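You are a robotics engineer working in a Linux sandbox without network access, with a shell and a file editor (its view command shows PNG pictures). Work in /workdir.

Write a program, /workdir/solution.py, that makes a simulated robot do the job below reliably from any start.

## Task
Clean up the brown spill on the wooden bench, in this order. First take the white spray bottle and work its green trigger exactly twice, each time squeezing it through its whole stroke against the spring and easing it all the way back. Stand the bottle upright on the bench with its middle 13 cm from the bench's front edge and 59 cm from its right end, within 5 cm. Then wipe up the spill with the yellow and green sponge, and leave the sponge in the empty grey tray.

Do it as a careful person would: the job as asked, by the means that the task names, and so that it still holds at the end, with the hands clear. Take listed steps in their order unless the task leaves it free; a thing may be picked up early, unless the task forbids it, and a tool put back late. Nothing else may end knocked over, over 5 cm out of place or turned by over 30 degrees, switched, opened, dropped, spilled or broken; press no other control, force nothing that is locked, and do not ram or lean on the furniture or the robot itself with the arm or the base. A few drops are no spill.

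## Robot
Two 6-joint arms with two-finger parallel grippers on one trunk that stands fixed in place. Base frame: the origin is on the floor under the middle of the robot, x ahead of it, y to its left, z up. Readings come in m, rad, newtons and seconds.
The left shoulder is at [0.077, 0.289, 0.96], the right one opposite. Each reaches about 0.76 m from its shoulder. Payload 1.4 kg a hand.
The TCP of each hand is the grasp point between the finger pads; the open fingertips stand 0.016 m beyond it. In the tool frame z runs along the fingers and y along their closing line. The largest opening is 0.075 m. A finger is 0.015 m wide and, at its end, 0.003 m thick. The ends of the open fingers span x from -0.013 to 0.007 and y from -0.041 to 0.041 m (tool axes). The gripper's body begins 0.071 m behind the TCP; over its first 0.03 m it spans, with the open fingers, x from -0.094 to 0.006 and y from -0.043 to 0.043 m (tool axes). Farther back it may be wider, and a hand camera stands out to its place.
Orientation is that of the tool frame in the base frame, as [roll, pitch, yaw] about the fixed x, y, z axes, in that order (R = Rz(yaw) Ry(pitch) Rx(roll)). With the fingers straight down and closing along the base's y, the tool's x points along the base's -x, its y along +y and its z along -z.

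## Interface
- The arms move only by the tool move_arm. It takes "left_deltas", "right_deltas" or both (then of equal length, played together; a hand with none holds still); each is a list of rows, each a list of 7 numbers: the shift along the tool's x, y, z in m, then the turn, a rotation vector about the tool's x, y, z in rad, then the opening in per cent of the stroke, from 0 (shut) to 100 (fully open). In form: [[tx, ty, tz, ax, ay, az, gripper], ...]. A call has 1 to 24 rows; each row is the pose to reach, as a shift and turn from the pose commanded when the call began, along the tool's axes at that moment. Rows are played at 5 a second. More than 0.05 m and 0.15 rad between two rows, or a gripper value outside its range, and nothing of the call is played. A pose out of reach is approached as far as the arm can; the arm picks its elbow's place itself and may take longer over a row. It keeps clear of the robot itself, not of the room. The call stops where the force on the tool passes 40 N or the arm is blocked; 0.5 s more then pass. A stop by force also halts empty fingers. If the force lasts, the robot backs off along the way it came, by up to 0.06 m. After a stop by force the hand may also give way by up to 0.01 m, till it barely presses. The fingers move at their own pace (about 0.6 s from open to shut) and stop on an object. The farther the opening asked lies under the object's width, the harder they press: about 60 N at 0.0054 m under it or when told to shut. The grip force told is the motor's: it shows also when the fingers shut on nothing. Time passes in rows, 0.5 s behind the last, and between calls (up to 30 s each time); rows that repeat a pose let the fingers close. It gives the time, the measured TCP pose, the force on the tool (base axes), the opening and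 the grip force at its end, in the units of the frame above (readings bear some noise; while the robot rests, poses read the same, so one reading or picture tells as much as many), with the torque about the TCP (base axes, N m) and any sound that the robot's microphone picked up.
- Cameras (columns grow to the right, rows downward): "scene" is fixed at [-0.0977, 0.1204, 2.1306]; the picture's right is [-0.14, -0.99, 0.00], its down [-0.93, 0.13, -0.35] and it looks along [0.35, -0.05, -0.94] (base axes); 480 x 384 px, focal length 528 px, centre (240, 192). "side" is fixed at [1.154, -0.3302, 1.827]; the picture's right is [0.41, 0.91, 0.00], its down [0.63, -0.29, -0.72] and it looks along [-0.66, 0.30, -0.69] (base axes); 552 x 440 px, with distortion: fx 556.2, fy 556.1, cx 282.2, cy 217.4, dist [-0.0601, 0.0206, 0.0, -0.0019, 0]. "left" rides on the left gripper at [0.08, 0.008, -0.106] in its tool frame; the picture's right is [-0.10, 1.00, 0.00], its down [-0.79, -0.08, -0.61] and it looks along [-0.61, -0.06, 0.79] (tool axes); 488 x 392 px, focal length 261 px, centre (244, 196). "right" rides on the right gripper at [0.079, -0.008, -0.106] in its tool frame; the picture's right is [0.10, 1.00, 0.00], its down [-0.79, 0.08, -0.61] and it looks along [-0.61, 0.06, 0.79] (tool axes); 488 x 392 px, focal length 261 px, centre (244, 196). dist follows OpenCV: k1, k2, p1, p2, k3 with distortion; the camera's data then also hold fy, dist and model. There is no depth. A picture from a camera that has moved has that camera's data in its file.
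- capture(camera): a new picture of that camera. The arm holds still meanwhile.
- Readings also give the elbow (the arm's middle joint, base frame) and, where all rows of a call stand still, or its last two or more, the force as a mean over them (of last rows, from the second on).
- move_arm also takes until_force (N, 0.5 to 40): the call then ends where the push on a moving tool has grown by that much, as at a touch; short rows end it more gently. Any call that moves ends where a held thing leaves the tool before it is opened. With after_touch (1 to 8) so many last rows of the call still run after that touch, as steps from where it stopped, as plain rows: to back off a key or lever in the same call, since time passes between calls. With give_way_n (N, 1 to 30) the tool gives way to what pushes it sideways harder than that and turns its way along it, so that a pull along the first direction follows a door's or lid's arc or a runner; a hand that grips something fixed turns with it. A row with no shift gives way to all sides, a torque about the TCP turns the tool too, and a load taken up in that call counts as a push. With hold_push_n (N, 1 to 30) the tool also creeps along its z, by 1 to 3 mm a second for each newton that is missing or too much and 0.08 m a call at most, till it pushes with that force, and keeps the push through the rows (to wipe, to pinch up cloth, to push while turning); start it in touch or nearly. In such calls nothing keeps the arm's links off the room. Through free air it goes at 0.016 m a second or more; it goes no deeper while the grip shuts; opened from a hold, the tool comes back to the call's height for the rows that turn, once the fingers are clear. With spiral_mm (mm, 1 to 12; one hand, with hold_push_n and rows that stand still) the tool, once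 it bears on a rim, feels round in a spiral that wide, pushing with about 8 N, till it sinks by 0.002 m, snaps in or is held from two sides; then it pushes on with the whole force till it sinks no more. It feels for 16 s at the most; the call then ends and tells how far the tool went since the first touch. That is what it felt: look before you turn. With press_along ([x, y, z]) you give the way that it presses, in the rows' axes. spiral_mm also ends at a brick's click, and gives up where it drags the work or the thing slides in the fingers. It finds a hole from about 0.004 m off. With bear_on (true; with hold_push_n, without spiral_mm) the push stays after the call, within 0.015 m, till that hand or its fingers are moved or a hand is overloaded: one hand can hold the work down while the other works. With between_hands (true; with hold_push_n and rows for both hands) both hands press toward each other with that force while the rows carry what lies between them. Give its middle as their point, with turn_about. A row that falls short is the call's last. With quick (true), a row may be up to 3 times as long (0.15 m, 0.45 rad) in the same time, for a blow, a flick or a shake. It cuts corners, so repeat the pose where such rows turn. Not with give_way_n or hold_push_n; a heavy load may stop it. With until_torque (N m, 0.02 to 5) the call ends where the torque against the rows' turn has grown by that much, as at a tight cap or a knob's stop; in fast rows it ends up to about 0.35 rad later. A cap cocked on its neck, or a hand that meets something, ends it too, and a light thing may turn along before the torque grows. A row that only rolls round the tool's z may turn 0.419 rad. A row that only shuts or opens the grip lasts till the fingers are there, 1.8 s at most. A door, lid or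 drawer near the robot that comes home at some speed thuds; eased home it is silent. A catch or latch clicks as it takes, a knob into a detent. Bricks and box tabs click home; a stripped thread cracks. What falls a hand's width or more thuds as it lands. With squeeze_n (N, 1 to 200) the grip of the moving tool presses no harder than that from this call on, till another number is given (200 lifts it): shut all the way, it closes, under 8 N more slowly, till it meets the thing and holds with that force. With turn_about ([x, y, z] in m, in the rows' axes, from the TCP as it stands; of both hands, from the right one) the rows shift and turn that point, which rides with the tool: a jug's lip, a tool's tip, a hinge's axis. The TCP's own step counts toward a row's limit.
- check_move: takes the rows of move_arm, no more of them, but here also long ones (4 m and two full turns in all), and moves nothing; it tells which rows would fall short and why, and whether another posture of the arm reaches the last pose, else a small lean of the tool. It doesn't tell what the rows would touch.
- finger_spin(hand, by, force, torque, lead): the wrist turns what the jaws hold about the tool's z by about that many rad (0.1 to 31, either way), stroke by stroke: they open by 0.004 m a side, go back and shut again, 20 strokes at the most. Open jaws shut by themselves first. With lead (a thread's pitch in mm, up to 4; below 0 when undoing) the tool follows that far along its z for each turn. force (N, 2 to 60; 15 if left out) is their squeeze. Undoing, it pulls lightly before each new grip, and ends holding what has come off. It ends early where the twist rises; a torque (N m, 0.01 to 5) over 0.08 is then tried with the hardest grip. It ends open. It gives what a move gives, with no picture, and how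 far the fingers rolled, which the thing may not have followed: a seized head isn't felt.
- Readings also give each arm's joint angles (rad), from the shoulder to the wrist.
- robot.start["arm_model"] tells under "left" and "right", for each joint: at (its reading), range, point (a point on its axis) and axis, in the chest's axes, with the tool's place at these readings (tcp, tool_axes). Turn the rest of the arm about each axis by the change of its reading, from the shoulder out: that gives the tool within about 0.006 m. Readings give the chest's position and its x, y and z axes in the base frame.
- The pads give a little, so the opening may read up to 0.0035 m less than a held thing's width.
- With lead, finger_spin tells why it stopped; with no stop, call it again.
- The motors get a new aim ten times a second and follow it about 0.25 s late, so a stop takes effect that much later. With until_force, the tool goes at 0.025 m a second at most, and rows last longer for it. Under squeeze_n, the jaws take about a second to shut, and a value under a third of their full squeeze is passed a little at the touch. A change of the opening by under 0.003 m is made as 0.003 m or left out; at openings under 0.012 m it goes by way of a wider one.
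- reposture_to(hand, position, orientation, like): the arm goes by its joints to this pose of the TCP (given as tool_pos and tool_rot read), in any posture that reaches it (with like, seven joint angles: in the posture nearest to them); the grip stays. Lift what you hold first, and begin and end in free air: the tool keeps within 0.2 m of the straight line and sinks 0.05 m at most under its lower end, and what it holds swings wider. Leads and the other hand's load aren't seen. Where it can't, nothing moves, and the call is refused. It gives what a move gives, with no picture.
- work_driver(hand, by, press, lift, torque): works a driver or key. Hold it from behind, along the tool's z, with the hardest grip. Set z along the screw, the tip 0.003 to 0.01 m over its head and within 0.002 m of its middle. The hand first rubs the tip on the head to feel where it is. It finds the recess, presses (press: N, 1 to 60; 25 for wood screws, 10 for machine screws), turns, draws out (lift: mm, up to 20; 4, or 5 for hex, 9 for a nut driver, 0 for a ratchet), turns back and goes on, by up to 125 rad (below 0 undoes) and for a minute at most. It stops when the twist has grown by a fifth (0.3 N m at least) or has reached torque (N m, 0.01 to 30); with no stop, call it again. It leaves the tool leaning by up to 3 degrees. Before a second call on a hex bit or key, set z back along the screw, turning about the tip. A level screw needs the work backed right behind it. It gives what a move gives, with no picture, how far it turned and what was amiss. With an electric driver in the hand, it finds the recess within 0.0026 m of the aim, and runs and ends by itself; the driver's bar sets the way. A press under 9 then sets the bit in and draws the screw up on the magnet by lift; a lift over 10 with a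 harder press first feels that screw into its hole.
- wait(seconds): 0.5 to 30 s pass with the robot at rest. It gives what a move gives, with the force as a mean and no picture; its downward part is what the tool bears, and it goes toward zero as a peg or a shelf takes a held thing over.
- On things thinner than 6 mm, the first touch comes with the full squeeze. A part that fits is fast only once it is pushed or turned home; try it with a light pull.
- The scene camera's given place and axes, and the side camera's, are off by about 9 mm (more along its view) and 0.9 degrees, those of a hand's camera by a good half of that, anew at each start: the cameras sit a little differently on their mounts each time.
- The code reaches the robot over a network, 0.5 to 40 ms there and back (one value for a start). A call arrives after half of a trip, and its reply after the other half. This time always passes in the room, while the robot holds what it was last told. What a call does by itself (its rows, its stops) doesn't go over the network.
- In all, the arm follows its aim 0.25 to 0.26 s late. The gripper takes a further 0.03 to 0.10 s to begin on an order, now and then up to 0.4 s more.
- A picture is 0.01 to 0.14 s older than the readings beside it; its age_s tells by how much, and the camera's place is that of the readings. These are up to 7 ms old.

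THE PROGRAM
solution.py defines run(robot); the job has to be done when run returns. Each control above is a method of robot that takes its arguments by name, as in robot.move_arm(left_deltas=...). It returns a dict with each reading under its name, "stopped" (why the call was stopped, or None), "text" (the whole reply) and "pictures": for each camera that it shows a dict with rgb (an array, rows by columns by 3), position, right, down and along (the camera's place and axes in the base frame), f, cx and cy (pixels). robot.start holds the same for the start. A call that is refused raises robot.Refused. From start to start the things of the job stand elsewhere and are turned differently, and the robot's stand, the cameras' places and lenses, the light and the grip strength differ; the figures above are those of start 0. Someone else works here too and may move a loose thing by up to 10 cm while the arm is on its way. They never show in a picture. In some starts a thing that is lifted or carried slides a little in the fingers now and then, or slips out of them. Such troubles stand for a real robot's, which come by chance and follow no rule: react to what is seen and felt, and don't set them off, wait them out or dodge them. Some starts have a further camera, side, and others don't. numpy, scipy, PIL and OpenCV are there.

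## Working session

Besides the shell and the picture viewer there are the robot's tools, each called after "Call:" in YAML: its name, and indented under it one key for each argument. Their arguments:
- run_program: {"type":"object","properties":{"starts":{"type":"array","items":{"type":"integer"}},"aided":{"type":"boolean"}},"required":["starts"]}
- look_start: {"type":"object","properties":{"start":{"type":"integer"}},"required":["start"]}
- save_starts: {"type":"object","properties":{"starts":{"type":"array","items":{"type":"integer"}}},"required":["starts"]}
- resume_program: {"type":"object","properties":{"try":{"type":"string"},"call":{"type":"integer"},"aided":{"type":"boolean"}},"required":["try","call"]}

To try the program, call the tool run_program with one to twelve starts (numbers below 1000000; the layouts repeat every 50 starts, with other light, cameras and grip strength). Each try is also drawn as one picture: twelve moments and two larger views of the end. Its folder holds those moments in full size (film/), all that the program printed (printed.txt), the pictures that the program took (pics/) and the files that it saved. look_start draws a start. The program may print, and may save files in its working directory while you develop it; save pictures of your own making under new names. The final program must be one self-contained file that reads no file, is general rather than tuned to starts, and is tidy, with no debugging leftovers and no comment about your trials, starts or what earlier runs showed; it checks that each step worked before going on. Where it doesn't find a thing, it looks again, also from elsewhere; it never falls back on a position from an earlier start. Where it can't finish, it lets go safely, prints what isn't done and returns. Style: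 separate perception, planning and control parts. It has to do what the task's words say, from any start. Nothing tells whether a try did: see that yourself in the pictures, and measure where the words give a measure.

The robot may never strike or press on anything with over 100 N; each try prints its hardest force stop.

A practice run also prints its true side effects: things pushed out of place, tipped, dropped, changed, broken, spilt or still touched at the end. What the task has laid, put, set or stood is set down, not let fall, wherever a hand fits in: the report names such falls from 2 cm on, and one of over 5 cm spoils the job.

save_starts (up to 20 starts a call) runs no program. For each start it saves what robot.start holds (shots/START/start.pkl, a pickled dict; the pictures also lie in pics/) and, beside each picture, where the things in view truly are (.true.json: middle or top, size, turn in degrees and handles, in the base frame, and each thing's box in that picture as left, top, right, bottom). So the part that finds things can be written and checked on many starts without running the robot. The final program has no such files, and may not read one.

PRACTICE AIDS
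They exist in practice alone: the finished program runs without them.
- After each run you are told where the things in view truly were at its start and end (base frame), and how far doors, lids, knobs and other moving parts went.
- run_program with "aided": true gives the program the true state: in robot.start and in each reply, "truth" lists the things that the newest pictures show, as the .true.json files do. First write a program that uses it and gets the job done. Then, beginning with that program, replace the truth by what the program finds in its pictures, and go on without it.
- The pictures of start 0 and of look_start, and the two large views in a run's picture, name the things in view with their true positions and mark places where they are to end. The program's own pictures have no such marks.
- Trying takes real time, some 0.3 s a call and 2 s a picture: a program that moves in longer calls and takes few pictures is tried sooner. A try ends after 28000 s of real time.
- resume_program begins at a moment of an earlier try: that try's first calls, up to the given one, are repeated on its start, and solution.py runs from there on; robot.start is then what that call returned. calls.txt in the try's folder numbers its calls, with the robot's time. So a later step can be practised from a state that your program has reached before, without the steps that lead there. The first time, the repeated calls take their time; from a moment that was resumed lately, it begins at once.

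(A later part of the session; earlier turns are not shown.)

Call:
run_program:
  starts: [133,134,135,136,137,138,139,140,141,142,143,144]

```text
start 133: the program ran to its end; ended at 322 s after 169 calls; force stops 0; side effects: none; picture: runs/037_start133/film.png
truly, at the start (base frame, m): spray bottle trigger middle [0.482, -0.214, 0.945], turned to -0.0 degrees (shut 0.0, open 20.0); spray bottle middle [0.517, -0.202, 0.855], turned 20.0 degrees; bench front strip top [0.45, 0.0, 0.72], turned -90.0 degrees; sponge middle [0.489, 0.067, 0.736]; fittings tray middle [0.44, 0.261, 0.742], turned 71.0 degrees; screwdriver battery middle [0.671, 0.26, 0.741], turned 8.0 degrees
truly, at the end (base frame, m): spray bottle trigger middle [0.472, -0.318, 0.945], turned to -0.0 degrees (shut 0.0, open 20.0); spray bottle middle [0.437, -0.306, 0.855], turned 161.0 degrees; bench front strip top [0.45, 0.0, 0.72], turned -90.0 degrees; sponge middle [0.447, 0.262, 0.74]; fittings tray middle [0.44, 0.261, 0.742], turned 71.0 degrees
truly, parts that move: spray bottle trigger turns from 0 (shut) to 20 (open) degrees: -0 at the start, -0 to 20 on the way, -0 at the end; screwdriver reverse button slides from 0 (shut) to 3 (open) mm: -0 at the start, -0 to -0 on the way, -0 at the end; screwdriver forward button slides from 0 (shut) to 3 (open) mm: -0 at the start, -0 to -0 on the way, -0 at the end; screwdriver bit holder turns from 0 (shut) to 360 (open) degrees: 0 at the start, 0 to 0 on the way, 0 at the end
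The job is done.

start 134: the program ran to its end; ended at 394 s after 222 calls; force stops 0; side effects: none; picture: runs/037_start134/film.png
truly, at the start (base frame, m): spray bottle trigger middle [0.529, -0.148, 0.945], turned to -0.0 degrees (shut 0.0, open 20.0); spray bottle middle [0.558, -0.171, 0.855], turned -38.0 degrees; bench front strip top [0.5, 0.05, 0.72], turned -90.0 degrees; sponge middle [0.459, 0.137, 0.736]; fittings tray middle [0.454, 0.331, 0.742], turned -73.0 degrees
truly, at the end (base frame, m): spray bottle trigger middle [0.517, -0.243, 0.945], turned to -0.0 degrees (shut 0.0, open 20.0); spray bottle middle [0.481, -0.25, 0.855], turned -169.0 degrees; bench front strip top [0.5, 0.05, 0.72], turned -90.0 degrees; sponge middle [0.461, 0.333, 0.74]; fittings tray middle [0.454, 0.331, 0.742], turned -73.0 degrees
truly, parts that move: spray bottle trigger turns from 0 (shut) to 20 (open) degrees: -0 at the start, -0 to 20 on the way, -0 at the end; screwdriver reverse button slides from 0 (shut) to 3 (open) mm: -0 at the start, -0 to -0 on the way, -0 at the end; screwdriver forward button slides from 0 (shut) to 3 (open) mm: -0 at the start, -0 to -0 on the way, -0 at the end; screwdriver bit holder turns from 0 (shut) to 360 (open) degrees: 0 at the start, 0 to 0 on the way, 0 at the end
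   #STOP 55
Setback: stopped in row 6 (right hand): the held thing left the tool.
   #STOP 77
Setback: stopped in row 10 (right hand): the held thing left the tool.
   #STOP 100
Setback: stopped in row 6 (right hand): the held thing left the tool.
The job is done.

start 135: the program ran to its end; ended at 291 s after 148 calls; force stops 0; side effects: none; picture: runs/037_start135/film.png
truly, at the start (base frame, m): spray bottle trigger middle [0.431, -0.124, 0.945], turned to -0.0 degrees (shut 0.0, open 20.0); spray bottle middle [0.463, -0.143, 0.855], turned -31.0 degrees; bench front strip top [0.5, 0.05, 0.72], turned -90.0 degrees; sponge middle [0.427, 0.169, 0.736]; fittings tray middle [0.57, 0.413, 0.742], turned 15.0 degrees
truly, at the end (base frame, m): spray bottle trigger middle [0.521, -0.266, 0.945], turned to -0.0 degrees (shut 0.0, open 20.0); spray bottle middle [0.485, -0.26, 0.855], turned 171.0 degrees; bench front strip top [0.5, 0.05, 0.72], turned -90.0 degrees; sponge middle [0.558, 0.41, 0.74]; fittings tray middle [0.558, 0.41, 0.742], turned 15.0 degrees
truly, parts that move: spray bottle trigger turns from 0 (shut) to 20 (open) degrees: -0 at the start, -0 to 20 on the way, -0 at the end; screwdriver reverse button slides from 0 (shut) to 3 (open) mm: -0 at the start, -0 to -0 on the way, -0 at the end; screwdriver forward button slides from 0 (shut) to 3 (open) mm: -0 at the start, -0 to -0 on the way, -0 at the end; screwdriver bit holder turns from 0 (shut) to 360 (open) degrees: 0 at the start, 0 to 0 on the way, 0 at the end
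The job is done.

start 136: the program ran to its end; ended at 243 s after 127 calls; force stops 0; side effects: none; picture: runs/037_start136/film.png
truly, at the start (base frame, m): spray bottle trigger middle [0.545, -0.195, 0.945], turned to -0.0 degrees (shut 0.0, open 20.0); spray bottle middle [0.508, -0.201, 0.855], turned -171.0 degrees; bench front strip top [0.5, 0.0, 0.72], turned -90.0 degrees; sponge middle [0.458, 0.097, 0.736]; fittings tray middle [0.512, 0.261, 0.742], turned 167.0 degrees
truly, at the end (base frame, m): spray bottle trigger middle [0.519, -0.329, 0.945], turned to -0.0 degrees (shut 0.0, open 20.0); spray bottle middle [0.485, -0.317, 0.855], turned 160.0 degrees; bench front strip top [0.5, 0.0, 0.72], turned -90.0 degrees; sponge middle [0.502, 0.266, 0.74]; fittings tray middle [0.5, 0.263, 0.742], turned 168.0 degrees
truly, parts that move: spray bottle trigger turns from 0 (shut) to 20 (open) degrees: -0 at the start, -0 to 20 on the way, -0 at the end; screwdriver reverse button slides from 0 (shut) to 3 (open) mm: -0 at the start, -0 to -0 on the way, -0 at the end; screwdriver forward button slides from 0 (shut) to 3 (open) mm: -0 at the start, -0 to -0 on the way, -0 at the end; screwdriver bit holder turns from 0 (shut) to 360 (open) degrees: 0 at the start, 0 to 0 on the way, 0 at the end
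The job is done.

start 137: the program ran to its end; ended at 335 s after 173 calls; force stops 0; side effects: none; picture: runs/037_start137/film.png
truly, at the start (base frame, m): spray bottle trigger middle [0.442, -0.129, 0.945], turned to -0.0 degrees (shut 0.0, open 20.0); spray bottle middle [0.467, -0.102, 0.855], turned 47.0 degrees; bench front strip top [0.5, 0.1, 0.72], turned -90.0 degrees; sponge middle [0.499, 0.195, 0.736]; fittings tray middle [0.545, 0.397, 0.742], turned 35.0 degrees
truly, at the end (base frame, m): spray bottle trigger middle [0.529, -0.198, 0.945], turned to -0.0 degrees (shut 0.0, open 20.0); spray bottle middle [0.493, -0.204, 0.855], turned -170.0 degrees; bench front strip top [0.5, 0.1, 0.72], turned -90.0 degrees; sponge middle [0.543, 0.397, 0.74]; fittings tray middle [0.545, 0.397, 0.742], turned 35.0 degrees
truly, parts that move: spray bottle trigger turns from 0 (shut) to 20 (open) degrees: -0 at the start, -0 to 20 on the way, -0 at the end; screwdriver reverse button slides from 0 (shut) to 3 (open) mm: -0 at the start, -0 to -0 on the way, -0 at the end; screwdriver forward button slides from 0 (shut) to 3 (open) mm: -0 at the start, -0 to -0 on the way, -0 at the end; screwdriver bit holder turns from 0 (shut) to 360 (open) degrees: 0 at the start, 0 to 0 on the way, 0 at the end
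The job is done.

start 138: the program ran to its end; ended at 295 s after 153 calls; force stops 0; side effects: none; picture: runs/037_start138/film.png
truly, at the start (base frame, m): spray bottle trigger middle [0.545, -0.235, 0.945], turned to -0.0 degrees (shut 0.0, open 20.0); spray bottle middle [0.532, -0.2, 0.855], turned 111.0 degrees; bench front strip top [0.45, 0.05, 0.72], turned -90.0 degrees; sponge middle [0.449, 0.151, 0.736]; fittings tray middle [0.42, 0.286, 0.742], turned -90.0 degrees
truly, at the end (base frame, m): spray bottle trigger middle [0.475, -0.27, 0.945], turned to -0.0 degrees (shut 0.0, open 20.0); spray bottle middle [0.44, -0.258, 0.855], turned 161.0 degrees; bench front strip top [0.45, 0.05, 0.72], turned -90.0 degrees; sponge middle [0.429, 0.286, 0.74]; fittings tray middle [0.42, 0.286, 0.742], turned -90.0 degrees
truly, parts that move: spray bottle trigger turns from 0 (shut) to 20 (open) degrees: -0 at the start, -0 to 20 on the way, -0 at the end; screwdriver reverse button slides from 0 (shut) to 3 (open) mm: -0 at the start, -0 to -0 on the way, -0 at the end; screwdriver forward button slides from 0 (shut) to 3 (open) mm: -0 at the start, -0 to -0 on the way, -0 at the end; screwdriver bit holder turns from 0 (shut) to 360 (open) degrees: 0 at the start, 0 to 0 on the way, 0 at the end
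The job is done.

start 139: the program ran to its end; ended at 294 s after 149 calls; force stops 0; side effects: none; picture: runs/037_start139/film.png
truly, at the start (base frame, m): spray bottle trigger middle [0.436, -0.122, 0.945], turned to -0.0 degrees (shut 0.0, open 20.0); spray bottle middle [0.458, -0.151, 0.855], turned -52.0 degrees; bench front strip top [0.5, 0.05, 0.72], turned -90.0 degrees; sponge middle [0.483, 0.123, 0.736]; fittings tray middle [0.553, 0.294, 0.742], turned 7.0 degrees
truly, at the end (base frame, m): spray bottle trigger middle [0.529, -0.258, 0.945], turned to -0.0 degrees (shut 0.0, open 20.0); spray bottle middle [0.493, -0.258, 0.855], turned -180.0 degrees; bench front strip top [0.5, 0.05, 0.72], turned -90.0 degrees; sponge middle [0.544, 0.292, 0.74]; fittings tray middle [0.542, 0.293, 0.742], turned 7.0 degrees
truly, parts that move: spray bottle trigger turns from 0 (shut) to 20 (open) degrees: -0 at the start, -0 to 20 on the way, -0 at the end; screwdriver reverse button slides from 0 (shut) to 3 (open) mm: -0 at the start, -0 to -0 on the way, -0 at the end; screwdriver forward button slides from 0 (shut) to 3 (open) mm: -0 at the start, -0 to -0 on the way, -0 at the end; screwdriver bit holder turns from 0 (shut) to 360 (open) degrees: 0 at the start, 0 to 0 on the way, 0 at the end
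The job is done.

start 140: the program ran to its end; ended at 303 s after 147 calls; force stops 0; side effects: none; picture: runs/037_start140/film.png
truly, at the start (base frame, m): spray bottle trigger middle [0.495, -0.19, 0.945], turned to -0.0 degrees (shut 0.0, open 20.0); spray bottle middle [0.508, -0.155, 0.855], turned 69.0 degrees; bench front strip top [0.5, 0.05, 0.72], turned -90.0 degrees; sponge middle [0.417, 0.137, 0.736]; fittings tray middle [0.493, 0.325, 0.742], turned 173.0 degrees
truly, at the end (base frame, m): spray bottle trigger middle [0.516, -0.258, 0.945], turned to -0.0 degrees (shut 0.0, open 20.0); spray bottle middle [0.48, -0.252, 0.855], turned 171.0 degrees; bench front strip top [0.5, 0.05, 0.72], turned -90.0 degrees; sponge middle [0.491, 0.328, 0.74]; fittings tray middle [0.489, 0.325, 0.742], turned 173.0 degrees
truly, parts that move: spray bottle trigger turns from 0 (shut) to 20 (open) degrees: -0 at the start, -0 to 20 on the way, -0 at the end; screwdriver reverse button slides from 0 (shut) to 3 (open) mm: -0 at the start, -0 to -0 on the way, -0 at the end; screwdriver forward button slides from 0 (shut) to 3 (open) mm: -0 at the start, -0 to -0 on the way, -0 at the end; screwdriver bit holder turns from 0 (shut) to 360 (open) degrees: 0 at the start, 0 to 0 on the way, 0 at the end
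The job is done.

start 141: the program ran to its end; ended at 255 s after 124 calls; force stops 0; side effects: none; picture: runs/037_start141/film.png
truly, at the start (base frame, m): spray bottle trigger middle [0.444, -0.104, 0.945], turned to -0.0 degrees (shut 0.0, open 20.0); spray bottle middle [0.412, -0.086, 0.855], turned 151.0 degrees; bench front strip top [0.45, 0.1, 0.72], turned -90.0 degrees; sponge middle [0.398, 0.223, 0.736]; fittings tray middle [0.46, 0.384, 0.742], turned -166.0 degrees
truly, at the end (base frame, m): spray bottle trigger middle [0.467, -0.201, 0.945], turned to -0.0 degrees (shut 0.0, open 20.0); spray bottle middle [0.43, -0.201, 0.855], turned -179.0 degrees; bench front strip top [0.45, 0.1, 0.72], turned -90.0 degrees; sponge middle [0.453, 0.382, 0.74]; fittings tray middle [0.452, 0.382, 0.742], turned -166.0 degrees
truly, parts that move: spray bottle trigger turns from 0 (shut) to 20 (open) degrees: -0 at the start, -0 to 20 on the way, -0 at the end; screwdriver reverse button slides from 0 (shut) to 3 (open) mm: -0 at the start, -0 to -0 on the way, -0 at the end; screwdriver forward button slides from 0 (shut) to 3 (open) mm: -0 at the start, -0 to -0 on the way, -0 at the end; screwdriver bit holder turns from 0 (shut) to 360 (open) degrees: 0 at the start, 0 to 0 on the way, 0 at the end
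The job is done.

start 142: the program ran to its end; ended at 339 s after 172 calls; force stops 0; side effects: none; picture: runs/037_start142/film.png
truly, at the start (base frame, m): spray bottle trigger middle [0.503, -0.18, 0.945], turned to -0.0 degrees (shut 0.0, open 20.0); spray bottle middle [0.536, -0.164, 0.855], turned 25.0 degrees; bench front strip top [0.5, 0.05, 0.72], turned -90.0 degrees; sponge middle [0.587, 0.143, 0.736]; fittings tray middle [0.505, 0.429, 0.742], turned -180.0 degrees
truly, at the end (base frame, m): spray bottle trigger middle [0.532, -0.266, 0.945], turned to -0.0 degrees (shut 0.0, open 20.0); spray bottle middle [0.496, -0.26, 0.855], turned 170.0 degrees; bench front strip top [0.5, 0.05, 0.72], turned -90.0 degrees; sponge middle [0.502, 0.437, 0.74]; fittings tray middle [0.502, 0.428, 0.742], turned 180.0 degrees
truly, parts that move: spray bottle trigger turns from 0 (shut) to 20 (open) degrees: -0 at the start, -0 to 20 on the way, -0 at the end; screwdriver reverse button slides from 0 (shut) to 3 (open) mm: -0 at the start, -0 to -0 on the way, -0 at the end; screwdriver forward button slides from 0 (shut) to 3 (open) mm: -0 at the start, -0 to -0 on the way, -0 at the end; screwdriver bit holder turns from 0 (shut) to 360 (open) degrees: 0 at the start, 0 to 0 on the way, 0 at the end
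The job is done.

start 143: the program ran to its end; ended at 235 s after 120 calls; force stops 0; side effects: none; picture: runs/037_start143/film.png
truly, at the start (base frame, m): spray bottle trigger middle [0.588, -0.067, 0.945], turned to -0.0 degrees (shut 0.0, open 20.0); spray bottle middle [0.568, -0.098, 0.855], turned -123.0 degrees; bench front strip top [0.5, 0.1, 0.72], turned -90.0 degrees; sponge middle [0.452, 0.184, 0.736]; fittings tray middle [0.516, 0.435, 0.742], turned -76.0 degrees
truly, at the end (base frame, m): spray bottle trigger middle [0.527, -0.196, 0.945], turned to -0.0 degrees (shut 0.0, open 20.0); spray bottle middle [0.491, -0.202, 0.855], turned -170.0 degrees; bench front strip top [0.5, 0.1, 0.72], turned -90.0 degrees; sponge middle [0.518, 0.438, 0.74]; fittings tray middle [0.516, 0.435, 0.742], turned -76.0 degrees
truly, parts that move: spray bottle trigger turns from 0 (shut) to 20 (open) degrees: -0 at the start, -0 to 20 on the way, -0 at the end; screwdriver reverse button slides from 0 (shut) to 3 (open) mm: -0 at the start, -0 to -0 on the way, -0 at the end; screwdriver forward button slides from 0 (shut) to 3 (open) mm: -0 at the start, -0 to -0 on the way, -0 at the end; screwdriver bit holder turns from 0 (shut) to 360 (open) degrees: 0 at the start, 0 to 0 on the way, 0 at the end
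The job is done.

start 144: the program ran to its end; ended at 244 s after 128 calls; force stops 0; side effects: none; picture: runs/037_start144/film.png
truly, at the start (base frame, m): spray bottle trigger middle [0.433, -0.163, 0.945], turned to -0.0 degrees (shut 0.0, open 20.0); spray bottle middle [0.413, -0.194, 0.855], turned -122.0 degrees; bench front strip top [0.5, 0.0, 0.72], turned -90.0 degrees; sponge middle [0.482, 0.097, 0.736]; fittings tray middle [0.498, 0.317, 0.742], turned -25.0 degrees
truly, at the end (base frame, m): spray bottle trigger middle [0.529, -0.319, 0.945], turned to -0.0 degrees (shut 0.0, open 20.0); spray bottle middle [0.493, -0.313, 0.855], turned 171.0 degrees; bench front strip top [0.5, 0.0, 0.72], turned -90.0 degrees; sponge middle [0.498, 0.328, 0.74]; fittings tray middle [0.496, 0.317, 0.742], turned -26.0 degrees
truly, parts that move: spray bottle trigger turns from 0 (shut) to 20 (open) degrees: -0 at the start, -0 to 20 on the way, -0 at the end; screwdriver reverse button slides from 0 (shut) to 3 (open) mm: -0 at the start, -0 to -0 on the way, -0 at the end; screwdriver forward button slides from 0 (shut) to 3 (open) mm: -0 at the start, -0 to -0 on the way, -0 at the end; screwdriver bit holder turns from 0 (shut) to 360 (open) degrees: 0 at the start, 0 to 0 on the way, 0 at the end
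The job is done.
```

```bash
cd /workdir; cat lg.py; python lg.py runs/037_start134 50 57; python lg.py runs/037_start134 73 79;  python lg.py runs/037_start134 96 102
```

```text
import pickle,sys,numpy as np
np.set_printoptions(suppress=True,precision=3,linewidth=220)
from scipy.spatial.transform import Rotation as Ro
log=pickle.load(open(sys.argv[1]+'/log.pkl','rb')); lo,hi=int(sys.argv[2]),int(sys.argv[3]); hands=sys.argv[4] if len(sys.argv)>4 else 'lr'
for i,(n,k,r) in enumerate(log):
    if not lo<=i<=hi: continue
    s=f'{i} {n[:4]} '+' '.join(f'{a[0]}{len(b)}' if a.endswith('deltas') else f'{a[:3]}={b}' for a,b in k.items())
    if 'left_tool_pos' in r:
        for h in ('left','right'):
            if h[0] in hands:
                z=Ro.from_euler('xyz',r[h+'_tool_rot']).as_matrix()[:,2]
                s+=f" |{np.array(r[h+'_tool_pos'])} h{np.degrees(np.arctan2(z[1],z[0])):.0f} d{-np.degrees(np.arcsin(z[2])):.0f} w={r[h+'_gripper_width']} ff={r[h+'_finger_force']:.0f} F={np.round(r.get(h+'_mean force',r[h+'_force'])).astype(int)}"
                if 'j' in hands: s+=f" q={np.round(r[h+'_joint angles'],2)}"
        for t in r.get('truth') or []:
            if t['name']=='spray bottle' and 's' not in hands: s+=f" B{t['centre']} y{t['yaw']:.0f} t{t['tilt']} f{t['foot_top_z'][0]}"
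            if t['name']=='spray bottle trigger' and abs(t['now'])>0.4: s+=f" trig{t['now']}"
            if t['name']=='sponge' and 's' in hands: s+=f" S{t['centre']}"
    if r.get('heard'): s+=f" heard {r['heard']}"
    if r.get('stopped'): s+=' STOP '+r['stopped'][:60]
    print(s)
50 move r5 |[0.281 0.267 1.057] h-3 d69 w=0.0749 ff=0 F=[ 1  0 -1] |[ 0.556 -0.16   0.965] h56 d42 w=0.0749 ff=0 F=[-1 -2 -1]
51 move r2 |[0.281 0.267 1.057] h-3 d69 w=0.0749 ff=0 F=[0 0 0] |[ 0.558 -0.159  0.964] h57 d43 w=0.0749 ff=0 F=[-5 -1 -1]
52 move r3 |[0.281 0.267 1.057] h-3 d69 w=0.0749 ff=0 F=[0 0 0] |[ 0.558 -0.158  0.964] h57 d43 w=0.036 ff=0 F=[-6 -1 -1]
53 move r11 |[0.281 0.267 1.057] h-3 d69 w=0.0749 ff=0 F=[1 0 0] |[ 0.559 -0.158  0.962] h56 d43 w=0.0238 ff=55 F=[-2  0  0]
54 move r3 |[0.281 0.267 1.057] h-3 d69 w=0.0749 ff=0 F=[ 0 -1  0] |[ 0.559 -0.158  0.963] h56 d43 w=0.0238 ff=55 F=[-2  0 -3]
55 move r24 |[0.281 0.267 1.057] h-3 d69 w=0.0749 ff=0 F=[0 0 0] |[ 0.576 -0.152  1.038] h53 d37 w=0.0 ff=38 F=[8 0 3] STOP stopped in row 6 (right hand): the held thing left the tool;
56 move r17 |[0.281 0.267 1.057] h-3 d69 w=0.0749 ff=0 F=[0 0 0] |[ 0.575 -0.151  1.038] h53 d37 w=0.0749 ff=0 F=[1 0 1]
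57 move r7 |[0.281 0.267 1.057] h-3 d69 w=0.0749 ff=0 F=[0 0 0] |[ 0.533 -0.208  1.038] h53 d37 w=0.0749 ff=0 F=[ 0  1 -1]
73 move r2 |[0.281 0.267 1.057] h-3 d69 w=0.0749 ff=0 F=[0 0 0] |[ 0.54  -0.164  0.963] h55 d43 w=0.0749 ff=0 F=[2 0 1]
74 move r3 |[0.281 0.267 1.057] h-3 d69 w=0.0749 ff=0 F=[0 0 0] |[ 0.542 -0.163  0.963] h54 d43 w=0.036 ff=0 F=[-4 -1 -1]
75 move r11 |[0.281 0.267 1.057] h-3 d69 w=0.0749 ff=0 F=[0 0 0] |[ 0.541 -0.163  0.963] h55 d43 w=0.0238 ff=55 F=[-3 -1  0]
76 move r3 |[0.281 0.267 1.057] h-3 d69 w=0.0749 ff=0 F=[ 0  1 -1] |[ 0.542 -0.164  0.963] h54 d43 w=0.0238 ff=55 F=[ 6 -1  1]
77 move r24 |[0.281 0.267 1.057] h-3 d69 w=0.0749 ff=0 F=[-1  0  0] |[ 0.542 -0.156  1.037] h58 d36 w=0.0 ff=39 F=[-4  0 -3] STOP stopped in row 10 (right hand): the held thing left the tool
78 move r17 |[0.281 0.267 1.057] h-3 d69 w=0.0749 ff=0 F=[0 0 0] |[ 0.543 -0.157  1.037] h57 d36 w=0.0749 ff=0 F=[-1  0 -1]
79 move r7 |[0.281 0.267 1.057] h-3 d69 w=0.0749 ff=0 F=[1 0 0] |[ 0.505 -0.218  1.04 ] h57 d36 w=0.0749 ff=0 F=[4 0 2]
96 move r2 |[0.281 0.267 1.057] h-3 d69 w=0.0749 ff=0 F=[0 0 0] |[ 0.532 -0.164  0.963] h55 d43 w=0.0749 ff=0 F=[2 1 1]
97 move r3 |[0.281 0.267 1.057] h-3 d69 w=0.0749 ff=0 F=[0 0 0] |[ 0.531 -0.164  0.962] h55 d43 w=0.036 ff=0 F=[3 0 2]
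98 move r11 |[0.281 0.267 1.057] h-3 d69 w=0.0749 ff=0 F=[0 0 0] |[ 0.532 -0.164  0.96 ] h55 d43 w=0.0238 ff=55 F=[2 0 1]
99 move r3 |[0.281 0.267 1.057] h-3 d69 w=0.0749 ff=0 F=[ 0 -1  0] |[ 0.533 -0.165  0.961] h55 d43 w=0.0238 ff=55 F=[ 1  0 -4]
100 move r24 |[0.281 0.267 1.057] h-3 d69 w=0.0749 ff=0 F=[-1  0  0] |[ 0.547 -0.158  1.032] h52 d37 w=0.0 ff=40 F=[-1  0  0] STOP stopped in row 6 (right hand): the held thing left the tool;
101 move r17 |[0.281 0.267 1.057] h-3 d69 w=0.0749 ff=0 F=[0 0 0] |[ 0.547 -0.157  1.032] h52 d37 w=0.0749 ff=0 F=[-1  0 -1]
102 move r7 |[0.281 0.267 1.057] h-3 d69 w=0.0749 ff=0 F=[1 0 0] |[ 0.504 -0.216  1.034] h52 d37 w=0.0749 ff=0 F=[5 1 1]
```

View /workdir/runs/037_start134/film.png

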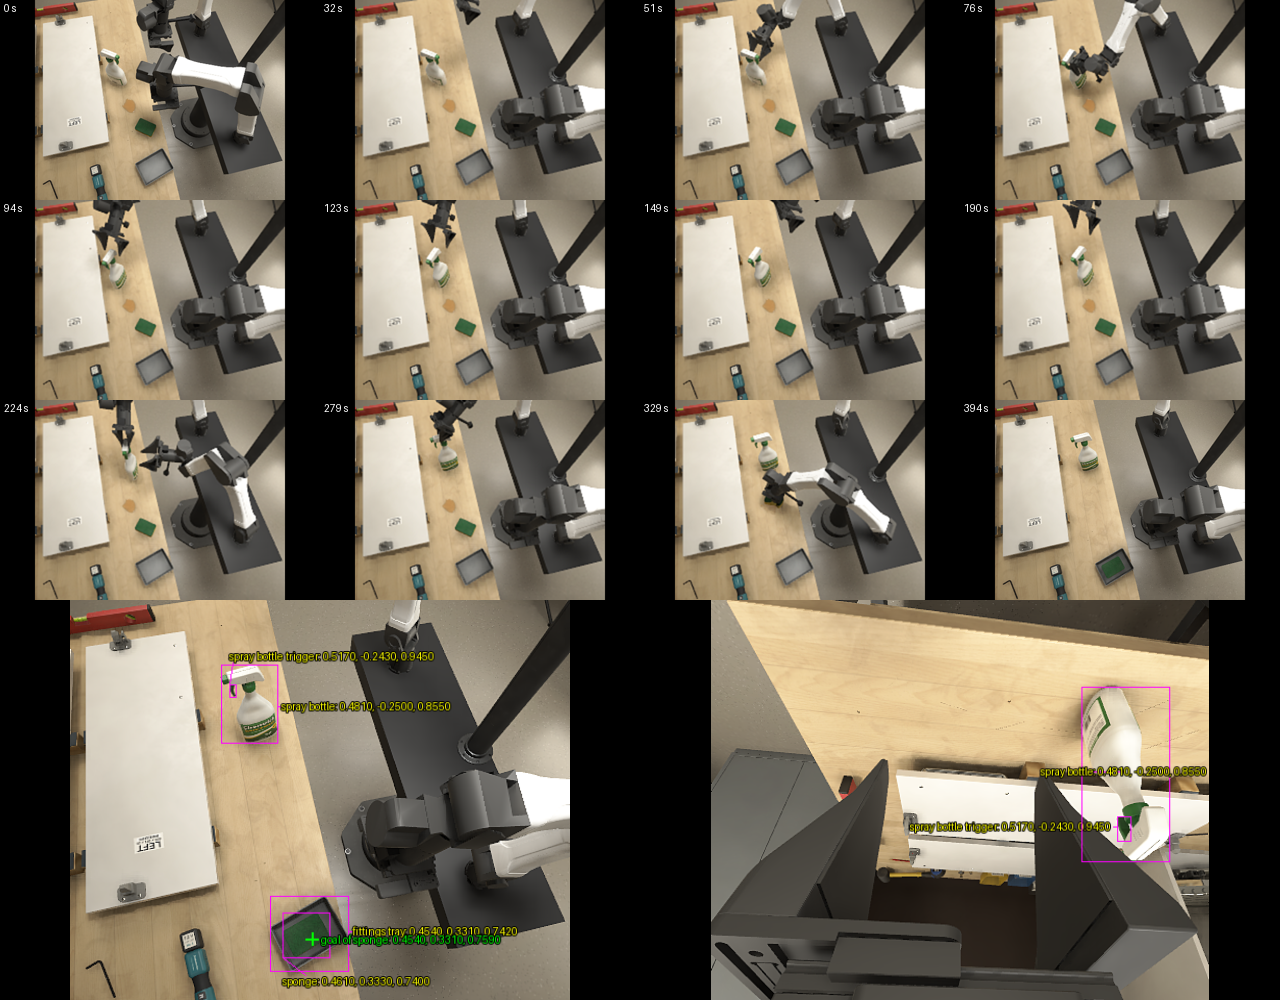

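```bash
cd /workdir; python lg.py runs/037_start134 116 128 r; python lg.py runs/037_start134 24 36 r;  cat nv.py | head -40; grep -l "held thing left" runs/*/printed.txt | while read f; do echo $f $(grep -o "row [0-9]* ([a-z]* hand): the held" $f | awk '{print $2 $3}' | tr '\n' ' '); done
```

```text
116 move r5 |[ 0.511 -0.169  0.963] h53 d43 w=0.0749 ff=0 F=[-6 -1  0]
117 move r2 |[ 0.516 -0.166  0.961] h52 d43 w=0.0749 ff=0 F=[-6 -1 -1]
118 move r2 |[ 0.518 -0.166  0.963] h52 d43 w=0.0749 ff=0 F=[-5 -1 -1]
119 move r2 |[ 0.518 -0.166  0.962] h52 d43 w=0.0749 ff=0 F=[-3 -2 -1]
120 move r3 |[ 0.519 -0.167  0.963] h52 d43 w=0.036 ff=0 F=[0 0 1]
121 move r11 |[ 0.518 -0.167  0.962] h52 d43 w=0.0238 ff=55 F=[0 0 1]
122 move r3 |[ 0.518 -0.166  0.963] h52 d43 w=0.0238 ff=55 F=[-7 -1 -6]
123 move r24 |[ 0.479 -0.185  0.985] h77 d42 w=0.0238 ff=55 F=[ 0  0 -5]
124 move l24 |[ 0.479 -0.185  0.985] h77 d42 w=0.0238 ff=55 F=[ 1  0 -6]
125 move l4 |[ 0.479 -0.185  0.985] h77 d42 w=0.0238 ff=55 F=[ 1 -1 -6]
126 move l8 |[ 0.479 -0.185  0.984] h77 d42 w=0.0238 ff=54 F=[ 1 -1 -6]
127 move l2 |[ 0.479 -0.185  0.984] h77 d42 w=0.0238 ff=55 F=[ 0  0 -4]
128 move l2 |[ 0.479 -0.185  0.984] h77 d42 w=0.0238 ff=55 F=[ 0  0 -6]
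24 capt cam=right
25 move r5 |[ 0.569 -0.174  0.897] h48 d12 w=0.0528 ff=0 F=[-5 -2  1]
26 move r2 |[ 0.571 -0.171  0.896] h48 d13 w=0.0528 ff=0 F=[-6 -2  2]
27 move r2 |[ 0.571 -0.17   0.895] h48 d13 w=0.0528 ff=0 F=[-3 -1  2]
28 move r2 |[ 0.571 -0.17   0.893] h48 d13 w=0.0528 ff=0 F=[ 0 -1  2]
29 move r3 |[ 0.571 -0.17   0.892] h48 d13 w=0.043 ff=0 F=[-1  0  2]
30 move r13 |[ 0.571 -0.169  0.892] h48 d13 w=0.0318 ff=54 F=[ 0 -1  2]
31 move r3 |[ 0.572 -0.169  0.893] h48 d13 w=0.0318 ff=54 F=[ 0 -1 -2]
32 move r24 |[ 0.561 -0.166  0.893] h-21 d13 w=0.0318 ff=54 F=[-2 -2 -4]
33 move r10 |[ 0.561 -0.164  0.897] h-40 d11 w=0.0318 ff=54 F=[-2 -4 -3]
34 move r3 |[ 0.561 -0.163  0.897] h-40 d11 w=0.0318 ff=54 F=[-2 -2 -1]
35 move r3 |[ 0.561 -0.163  0.897] h-40 d11 w=0.0318 ff=54 F=[-5 -5  2]
36 move r13 |[ 0.561 -0.164  0.896] h-40 d11 w=0.0528 ff=0 F=[-3 -2  1]
"""nv.py run out ncols scale [from [to]] : montage of the program's looks with the fits drawn in"""
from lib import *
import json
run,out,n,sc=sys.argv[1],sys.argv[2],int(sys.argv[3]),float(sys.argv[4])
lo=int(sys.argv[5]) if len(sys.argv)>5 else 0; hi=int(sys.argv[6]) if len(sys.argv)>6 else 10**6
def unview(v):
    V=View({'rgb':v[3],'f':v[5],'cx':v[6][0]+.5,'cy':v[6][1]+.5},Pose(v[1],v[2])); V.clear=v[4].astype(np.float32); return V
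notes=pickle.load(open(run+'/notes.pkl','rb')); log=pickle.load(open(run+'/log.pkl','rb'))
ims=[]
for i,name,a,o in notes:
    if not lo<=i<=hi: continue
    V=unview(a[0]); img=V.rgb[...,::-1].clip(0,255).astype(np.uint8).copy(); txt=f'{i} {name}'
    t={x['name']:x for x in log[i][2].get('truth') or []}
    if isinstance(o,tuple) and o[0]=='Sighting':
        P=Pose(o[1],o[2]); sh={'find_sponge':SPONGE,'track_sponge':SPONGE,'find_tray':TRAY,'track_tray':TRAY}.get(name,BOTTLE); overlay(V,sh,P,img)
        txt+=f' o={o[3]:.2f} e={o[4]*1e4:.1f}'
        s=f'{i} {name} {np.round(P.apply(sh.centre),3)} h={np.degrees(P.heading):.0f} lean={np.degrees(P.lean):.1f} o={o[3]:.2f} e={o[4]*1e4:.1f}'
        if sh is BOTTLE and 'spray bottle trigger' in t:
            s+=f' pivot err {np.round(1000*(P.apply((0.0362,0,0.248))-t["spray bottle trigger"]["pivot"]))}'
            if 'spray bottle' in t: s+=f' dh={np.degrees(wrap(P.heading-rad(t["spray bottle"]["yaw"]+180))):.0f} tilt={t["spray bottle"]["tilt"]}'
        if sh is SPONGE and 'sponge' in t: s+=f' err {np.round(1000*(P.apply(sh.centre)-t["sponge"]["centre"]))}'
        if sh is TRAY and 'fittings tray' in t: s+=f' err {np.round(1000*(P.apply(sh.centre)-t["fittings tray"]["centre"]))}'
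        print(s)
    elif name=='find_corner' and o is not None:
        cv2.circle(img,tuple(V.project(o).astype(int)),5,(0,0,255),1); print(i,name,o)
    elif name=='find_stain':
        for p in o[0]:
            for q in V.project(p)[::3].astype(int): cv2.circle(img,tuple(q),0,(255,0,255),-1)
        print(i,name,[(len(p),np.round(p.mean(0)[:2],3)) for p in o[0]][:4],round(o[1],2))
    else: print(i,name,o); txt+=' NONE'
    img=cv2.resize(img,None,fx=sc,fy=sc,interpolation=cv2.INTER_AREA if sc<1 else cv2.INTER_CUBIC); cv2.putText(img,txt,(5,img.shape[0]-8),0,0.55,(0,255,255),2); ims.append(img)
H=max(i.shape[0] for i in ims); W=max(i.shape[1] for i in ims); ims=[cv2.copyMakeBorder(i,0,H-i.shape[0],0,W-i.shape[1],0) for i in ims]
while len(ims)%n: ims.append(ims[0]*0)
cv2.imwrite(out,np.vstack([np.hstack(ims[i:i+n]) for i in range(0,len(ims),n)]))
runs/009_start4/printed.txt 2(left 2(left 2(left
runs/011_start1/printed.txt 8(left 8(left 8(left
runs/012_start1/printed.txt 2(left 2(left 2(left 3(left
runs/013_start1/printed.txt 3(right 3(right 3(right
runs/022_start16/printed.txt 6(right
runs/023_start11/printed.txt 21(right
runs/023_start18/printed.txt 24(right
runs/023_start20/printed.txt 10(right 7(right
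runs/026_start21/printed.txt 21(right
runs/026_start33/printed.txt 20(right
runs/031_start41/printed.txt 3(left
runs/031_start43/printed.txt 6(right
runs/032_start103/printed.txt 15(right
runs/032_start108/printed.txt 6(right
runs/037_start134/printed.txt 6(right 10(right 6(right
```

Call:
run_program:
  starts: [145,146,147,148,149,200,201,202,203,204,205,206]

```text
start 145: the program ran to its end; ended at 326 s after 171 calls; force stops 0; side effects: none; picture: runs/038_start145/film.png
truly, at the start (base frame, m): spray bottle trigger middle [0.456, -0.15, 0.945], turned to -0.0 degrees (shut 0.0, open 20.0); spray bottle middle [0.48, -0.122, 0.855], turned 49.0 degrees; bench front strip top [0.55, 0.05, 0.72], turned -90.0 degrees; sponge middle [0.495, 0.112, 0.736]; fittings tray middle [0.523, 0.278, 0.742], turned -113.0 degrees
truly, at the end (base frame, m): spray bottle trigger middle [0.57, -0.254, 0.945], turned to -0.0 degrees (shut 0.0, open 20.0); spray bottle middle [0.534, -0.255, 0.855], turned -179.0 degrees; bench front strip top [0.55, 0.05, 0.72], turned -90.0 degrees; sponge middle [0.522, 0.278, 0.74]; fittings tray middle [0.523, 0.278, 0.742], turned -113.0 degrees
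truly, parts that move: spray bottle trigger turns from 0 (shut) to 20 (open) degrees: -0 at the start, -0 to 20 on the way, -0 at the end; screwdriver reverse button slides from 0 (shut) to 3 (open) mm: -0 at the start, -0 to -0 on the way, -0 at the end; screwdriver forward button slides from 0 (shut) to 3 (open) mm: -0 at the start, -0 to -0 on the way, -0 at the end; screwdriver bit holder turns from 0 (shut) to 360 (open) degrees: 0 at the start, 0 to 0 on the way, 0 at the end
The job is done.

start 146: the program ran to its end; ended at 281 s after 144 calls; force stops 0; side effects: none; picture: runs/038_start146/film.png
truly, at the start (base frame, m): spray bottle trigger middle [0.365, -0.098, 0.945], turned to -0.0 degrees (shut 0.0, open 20.0); spray bottle middle [0.4, -0.111, 0.855], turned -21.0 degrees; bench front strip top [0.45, 0.05, 0.72], turned -90.0 degrees; sponge middle [0.44, 0.131, 0.736]; fittings tray middle [0.447, 0.396, 0.742], turned 151.0 degrees
truly, at the end (base frame, m): spray bottle trigger middle [0.477, -0.263, 0.945], turned to -0.0 degrees (shut 0.0, open 20.0); spray bottle middle [0.44, -0.257, 0.855], turned 171.0 degrees; bench front strip top [0.45, 0.05, 0.72], turned -90.0 degrees; sponge middle [0.445, 0.403, 0.74]; fittings tray middle [0.444, 0.396, 0.742], turned 151.0 degrees
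truly, parts that move: spray bottle trigger turns from 0 (shut) to 20 (open) degrees: -0 at the start, -0 to 20 on the way, -0 at the end; screwdriver reverse button slides from 0 (shut) to 3 (open) mm: -0 at the start, -0 to -0 on the way, -0 at the end; screwdriver forward button slides from 0 (shut) to 3 (open) mm: -0 at the start, -0 to -0 on the way, -0 at the end; screwdriver bit holder turns from 0 (shut) to 360 (open) degrees: 0 at the start, 0 to 0 on the way, 0 at the end
The job is done.

start 147: the program ran to its end; ended at 286 s after 146 calls; force stops 0; side effects: none; picture: runs/038_start147/film.png
truly, at the start (base frame, m): spray bottle trigger middle [0.425, -0.163, 0.945], turned to -0.0 degrees (shut 0.0, open 20.0); spray bottle middle [0.447, -0.134, 0.855], turned 53.0 degrees; bench front strip top [0.45, 0.05, 0.72], turned -90.0 degrees; sponge middle [0.375, 0.159, 0.736]; fittings tray middle [0.483, 0.308, 0.742], turned -106.0 degrees
truly, at the end (base frame, m): spray bottle trigger middle [0.465, -0.257, 0.945], turned to -0.0 degrees (shut 0.0, open 20.0); spray bottle middle [0.429, -0.25, 0.855], turned 170.0 degrees; bench front strip top [0.45, 0.05, 0.72], turned -90.0 degrees; sponge middle [0.491, 0.309, 0.74]; fittings tray middle [0.483, 0.308, 0.742], turned -106.0 degrees
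truly, parts that move: spray bottle trigger turns from 0 (shut) to 20 (open) degrees: -0 at the start, -0 to 20 on the way, -0 at the end; screwdriver reverse button slides from 0 (shut) to 3 (open) mm: -0 at the start, -0 to -0 on the way, -0 at the end; screwdriver forward button slides from 0 (shut) to 3 (open) mm: -0 at the start, -0 to -0 on the way, -0 at the end; screwdriver bit holder turns from 0 (shut) to 360 (open) degrees: 0 at the start, 0 to 0 on the way, 0 at the end
The job is done.

start 148: the program ran to its end; ended at 250 s after 130 calls; force stops 0; side effects: none; picture: runs/038_start148/film.png
truly, at the start (base frame, m): spray bottle trigger middle [0.597, -0.145, 0.945], turned to -0.0 degrees (shut 0.0, open 20.0); spray bottle middle [0.563, -0.131, 0.855], turned 157.0 degrees; bench front strip top [0.5, 0.1, 0.72], turned -90.0 degrees; sponge middle [0.557, 0.187, 0.736]; fittings tray middle [0.512, 0.34, 0.742], turned 72.0 degrees
truly, at the end (base frame, m): spray bottle trigger middle [0.522, -0.203, 0.945], turned to -0.0 degrees (shut 0.0, open 20.0); spray bottle middle [0.485, -0.204, 0.855], turned -180.0 degrees; bench front strip top [0.5, 0.1, 0.72], turned -90.0 degrees; sponge middle [0.511, 0.342, 0.74]; fittings tray middle [0.512, 0.34, 0.742], turned 72.0 degrees
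truly, parts that move: spray bottle trigger turns from 0 (shut) to 20 (open) degrees: -0 at the start, -0 to 20 on the way, -0 at the end; screwdriver reverse button slides from 0 (shut) to 3 (open) mm: -0 at the start, -0 to -0 on the way, -0 at the end; screwdriver forward button slides from 0 (shut) to 3 (open) mm: -0 at the start, -0 to -0 on the way, -0 at the end; screwdriver bit holder turns from 0 (shut) to 360 (open) degrees: 0 at the start, 0 to 0 on the way, 0 at the end
The job is done.

start 149: the program ran to its end; ended at 285 s after 151 calls; force stops 0; side effects: none; picture: runs/038_start149/film.png
truly, at the start (base frame, m): spray bottle trigger middle [0.522, -0.073, 0.945], turned to -0.0 degrees (shut 0.0, open 20.0); spray bottle middle [0.51, -0.108, 0.855], turned -110.0 degrees; bench front strip top [0.5, 0.1, 0.72], turned -90.0 degrees; sponge middle [0.489, 0.221, 0.736]; fittings tray middle [0.526, 0.459, 0.742], turned -141.0 degrees
truly, at the end (base frame, m): spray bottle trigger middle [0.52, -0.208, 0.945], turned to -0.0 degrees (shut 0.0, open 20.0); spray bottle middle [0.483, -0.209, 0.855], turned -180.0 degrees; bench front strip top [0.5, 0.1, 0.72], turned -90.0 degrees; sponge middle [0.526, 0.455, 0.74]; fittings tray middle [0.524, 0.458, 0.742], turned -141.0 degrees
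truly, parts that move: spray bottle trigger turns from 0 (shut) to 20 (open) degrees: -0 at the start, -0 to 20 on the way, -0 at the end; screwdriver reverse button slides from 0 (shut) to 3 (open) mm: -0 at the start, -0 to -0 on the way, -0 at the end; screwdriver forward button slides from 0 (shut) to 3 (open) mm: -0 at the start, -0 to -0 on the way, -0 at the end; screwdriver bit holder turns from 0 (shut) to 360 (open) degrees: 0 at the start, 0 to 0 on the way, 0 at the end
   #STOP 34
Setback: stopped in row 6 (right hand): the held thing left the tool.
The job is done.

start 200: the program ran to its end; ended at 299 s after 152 calls; force stops 0; side effects: none; picture: runs/038_start200/film.png
truly, at the start (base frame, m): spray bottle trigger middle [0.394, -0.169, 0.945], turned to -0.0 degrees (shut 0.0, open 20.0); spray bottle middle [0.403, -0.133, 0.855], turned 75.0 degrees; bench front strip top [0.45, 0.05, 0.72], turned -90.0 degrees; sponge middle [0.386, 0.132, 0.736]; fittings tray middle [0.397, 0.394, 0.742], turned -121.0 degrees
truly, at the end (base frame, m): spray bottle trigger middle [0.47, -0.269, 0.945], turned to -0.0 degrees (shut 0.0, open 20.0); spray bottle middle [0.436, -0.256, 0.855], turned 160.0 degrees; bench front strip top [0.45, 0.05, 0.72], turned -90.0 degrees; sponge middle [0.398, 0.395, 0.74]; fittings tray middle [0.397, 0.394, 0.742], turned -121.0 degrees
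truly, parts that move: spray bottle trigger turns from 0 (shut) to 20 (open) degrees: -0 at the start, -0 to 20 on the way, -0 at the end; screwdriver forward button slides from 0 (shut) to 3 (open) mm: -0 at the start, -0 to -0 on the way, -0 at the end; screwdriver reverse button slides from 0 (shut) to 3 (open) mm: -0 at the start, -0 to -0 on the way, -0 at the end; screwdriver bit holder turns from 0 (shut) to 360 (open) degrees: 0 at the start, 0 to 0 on the way, 0 at the end
The job is done.

start 201: the program ran to its end; ended at 243 s after 125 calls; force stops 0; side effects: none; picture: runs/038_start201/film.png
truly, at the start (base frame, m): spray bottle trigger middle [0.59, -0.19, 0.945], turned to -0.0 degrees (shut 0.0, open 20.0); spray bottle middle [0.563, -0.214, 0.855], turned -139.0 degrees; bench front strip top [0.5, 0.0, 0.72], turned -90.0 degrees; sponge middle [0.521, 0.062, 0.736]; fittings tray middle [0.528, 0.36, 0.742], turned 64.0 degrees
truly, at the end (base frame, m): spray bottle trigger middle [0.524, -0.304, 0.945], turned to -0.0 degrees (shut 0.0, open 20.0); spray bottle middle [0.488, -0.298, 0.855], turned 171.0 degrees; bench front strip top [0.5, 0.0, 0.72], turned -90.0 degrees; sponge middle [0.532, 0.36, 0.74]; fittings tray middle [0.528, 0.36, 0.742], turned 64.0 degrees
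truly, parts that move: spray bottle trigger turns from 0 (shut) to 20 (open) degrees: -0 at the start, -0 to 20 on the way, -0 at the end; screwdriver reverse button slides from 0 (shut) to 3 (open) mm: -0 at the start, -0 to -0 on the way, -0 at the end; screwdriver forward button slides from 0 (shut) to 3 (open) mm: -0 at the start, -0 to -0 on the way, -0 at the end; screwdriver bit holder turns from 0 (shut) to 360 (open) degrees: 0 at the start, 0 to 0 on the way, 0 at the end
The job is done.

start 202: the program ran to its end; ended at 322 s after 168 calls; force stops 0; side effects: none; picture: runs/038_start202/film.png
truly, at the start (base frame, m): spray bottle trigger middle [0.441, -0.16, 0.945], turned to -0.0 degrees (shut 0.0, open 20.0); spray bottle middle [0.431, -0.124, 0.855], turned 106.0 degrees; bench front strip top [0.5, 0.1, 0.72], turned -90.0 degrees; sponge middle [0.409, 0.168, 0.736]; fittings tray middle [0.505, 0.352, 0.742], turned -43.0 degrees
truly, at the end (base frame, m): spray bottle trigger middle [0.517, -0.213, 0.945], turned to -0.0 degrees (shut 0.0, open 20.0); spray bottle middle [0.48, -0.214, 0.855], turned -179.0 degrees; bench front strip top [0.5, 0.1, 0.72], turned -90.0 degrees; sponge middle [0.509, 0.361, 0.74]; fittings tray middle [0.502, 0.353, 0.742], turned -43.0 degrees
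truly, parts that move: spray bottle trigger turns from 0 (shut) to 20 (open) degrees: -0 at the start, -0 to 20 on the way, -0 at the end; screwdriver reverse button slides from 0 (shut) to 3 (open) mm: -0 at the start, -0 to -0 on the way, -0 at the end; screwdriver forward button slides from 0 (shut) to 3 (open) mm: -0 at the start, -0 to -0 on the way, -0 at the end; screwdriver bit holder turns from 0 (shut) to 360 (open) degrees: 0 at the start, 0 to 0 on the way, 0 at the end
   #STOP 79
Setback: stopped in row 24 (right hand): the held thing left the tool.
The job is done.

start 203: the program ran to its end; ended at 279 s after 143 calls; force stops 0; side effects: none; picture: runs/038_start203/film.png
truly, at the start (base frame, m): spray bottle trigger middle [0.437, -0.211, 0.945], turned to -0.0 degrees (shut 0.0, open 20.0); spray bottle middle [0.419, -0.178, 0.855], turned 118.0 degrees; bench front strip top [0.5, 0.0, 0.72], turned -90.0 degrees; sponge middle [0.449, 0.125, 0.736]; fittings tray middle [0.457, 0.337, 0.742], turned -60.0 degrees
truly, at the end (base frame, m): spray bottle trigger middle [0.516, -0.31, 0.945], turned to -0.0 degrees (shut 0.0, open 20.0); spray bottle middle [0.48, -0.304, 0.855], turned 170.0 degrees; bench front strip top [0.5, 0.0, 0.72], turned -90.0 degrees; sponge middle [0.463, 0.341, 0.74]; fittings tray middle [0.457, 0.337, 0.742], turned -60.0 degrees
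truly, parts that move: spray bottle trigger turns from 0 (shut) to 20 (open) degrees: -0 at the start, -0 to 20 on the way, -0 at the end; screwdriver reverse button slides from 0 (shut) to 3 (open) mm: -0 at the start, -0 to -0 on the way, -0 at the end; screwdriver bit holder turns from 0 (shut) to 360 (open) degrees: 0 at the start, 0 to 0 on the way, 0 at the end; screwdriver forward button slides from 0 (shut) to 3 (open) mm: -0 at the start, -0 to -0 on the way, -0 at the end
The job is done.

start 204: the program ran to its end; ended at 256 s after 134 calls; force stops 0; side effects: none; picture: runs/038_start204/film.png
truly, at the start (base frame, m): spray bottle trigger middle [0.586, -0.101, 0.945], turned to -0.0 degrees (shut 0.0, open 20.0); spray bottle middle [0.554, -0.12, 0.855], turned -150.0 degrees; bench front strip top [0.5, 0.1, 0.72], turned -90.0 degrees; sponge middle [0.412, 0.192, 0.736]; fittings tray middle [0.538, 0.422, 0.742], turned -73.0 degrees
truly, at the end (base frame, m): spray bottle trigger middle [0.522, -0.214, 0.945], turned to -0.0 degrees (shut 0.0, open 20.0); spray bottle middle [0.485, -0.214, 0.855], turned -180.0 degrees; bench front strip top [0.5, 0.1, 0.72], turned -90.0 degrees; sponge middle [0.541, 0.424, 0.74]; fittings tray middle [0.538, 0.422, 0.742], turned -73.0 degrees
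truly, parts that move: spray bottle trigger turns from 0 (shut) to 20 (open) degrees: -0 at the start, -0 to 20 on the way, -0 at the end; screwdriver reverse button slides from 0 (shut) to 3 (open) mm: -0 at the start, -0 to -0 on the way, -0 at the end; screwdriver forward button slides from 0 (shut) to 3 (open) mm: -0 at the start, -0 to -0 on the way, -0 at the end; screwdriver bit holder turns from 0 (shut) to 360 (open) degrees: 0 at the start, 0 to 0 on the way, 0 at the end
The job is done.

start 205: the program ran to its end; ended at 355 s after 187 calls; force stops 0; side effects: sponge on the floor; picture: runs/038_start205/film.png
truly, at the start (base frame, m): spray bottle trigger middle [0.58, -0.123, 0.945], turned to -0.0 degrees (shut 0.0, open 20.0); spray bottle middle [0.616, -0.12, 0.855], turned 5.0 degrees; bench front strip top [0.55, 0.1, 0.72], turned -90.0 degrees; sponge middle [0.517, 0.186, 0.736]; fittings tray middle [0.498, 0.448, 0.742], turned 153.0 degrees
truly, at the end (base frame, m): spray bottle trigger middle [0.576, -0.206, 0.945], turned to -0.0 degrees (shut 0.0, open 20.0); spray bottle middle [0.54, -0.213, 0.855], turned -170.0 degrees; bench front strip top [0.55, 0.1, 0.72], turned -90.0 degrees; sponge middle [0.445, 0.107, 0.016]; fittings tray middle [0.497, 0.449, 0.742], turned 153.0 degrees; screwdriver forward button middle [0.754, 0.48, 0.763], slid to -0.0 (shut 0.0, open 0.003); screwdriver reverse button middle [0.757, 0.458, 0.763], slid to -0.0 (shut 0.0, open 0.003); screwdriver bit holder middle [0.747, 0.53, 0.741], turned to 0.0 degrees (shut 0.0, open 360.0); cordless screwdriver middle [0.761, 0.436, 0.741], turned 8.0 degrees; screwdriver battery middle [0.771, 0.36, 0.741], turned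 8.0 degrees
truly, parts that move: spray bottle trigger turns from 0 (shut) to 20 (open) degrees: -0 at the start, -0 to 20 on the way, -0 at the end; screwdriver reverse button slides from 0 (shut) to 3 (open) mm: -0 at the start, -0 to -0 on the way, -0 at the end; screwdriver forward button slides from 0 (shut) to 3 (open) mm: -0 at the start, -0 to -0 on the way, -0 at the end; screwdriver bit holder turns from 0 (shut) to 360 (open) degrees: 0 at the start, 0 to 0 on the way, 0 at the end
   # 160 heard: thud, thud
Giving up: the sponge was not found. Not done: leaving the sponge in the tray.

start 206: the program ran to its end; ended at 301 s after 151 calls; force stops 0; side effects: none; picture: runs/038_start206/film.png
truly, at the start (base frame, m): spray bottle trigger middle [0.509, -0.151, 0.945], turned to -0.0 degrees (shut 0.0, open 20.0); spray bottle middle [0.507, -0.115, 0.855], turned 93.0 degrees; bench front strip top [0.55, 0.05, 0.72], turned -90.0 degrees; sponge middle [0.563, 0.111, 0.736]; fittings tray middle [0.615, 0.383, 0.742], turned -31.0 degrees
truly, at the end (base frame, m): spray bottle trigger middle [0.583, -0.259, 0.945], turned to -0.0 degrees (shut 0.0, open 20.0); spray bottle middle [0.547, -0.258, 0.855], turned 180.0 degrees; bench front strip top [0.55, 0.05, 0.72], turned -90.0 degrees; sponge middle [0.614, 0.389, 0.74]; fittings tray middle [0.614, 0.383, 0.742], turned -31.0 degrees
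truly, parts that move: spray bottle trigger turns from 0 (shut) to 20 (open) degrees: -0 at the start, -0 to 20 on the way, -0 at the end; screwdriver reverse button slides from 0 (shut) to 3 (open) mm: -0 at the start, -0 to -0 on the way, -0 at the end; screwdriver forward button slides from 0 (shut) to 3 (open) mm: -0 at the start, -0 to -0 on the way, -0 at the end; screwdriver bit holder turns from 0 (shut) to 360 (open) degrees: 0 at the start, 0 to 0 on the way, 0 at the end
The job is done.
```

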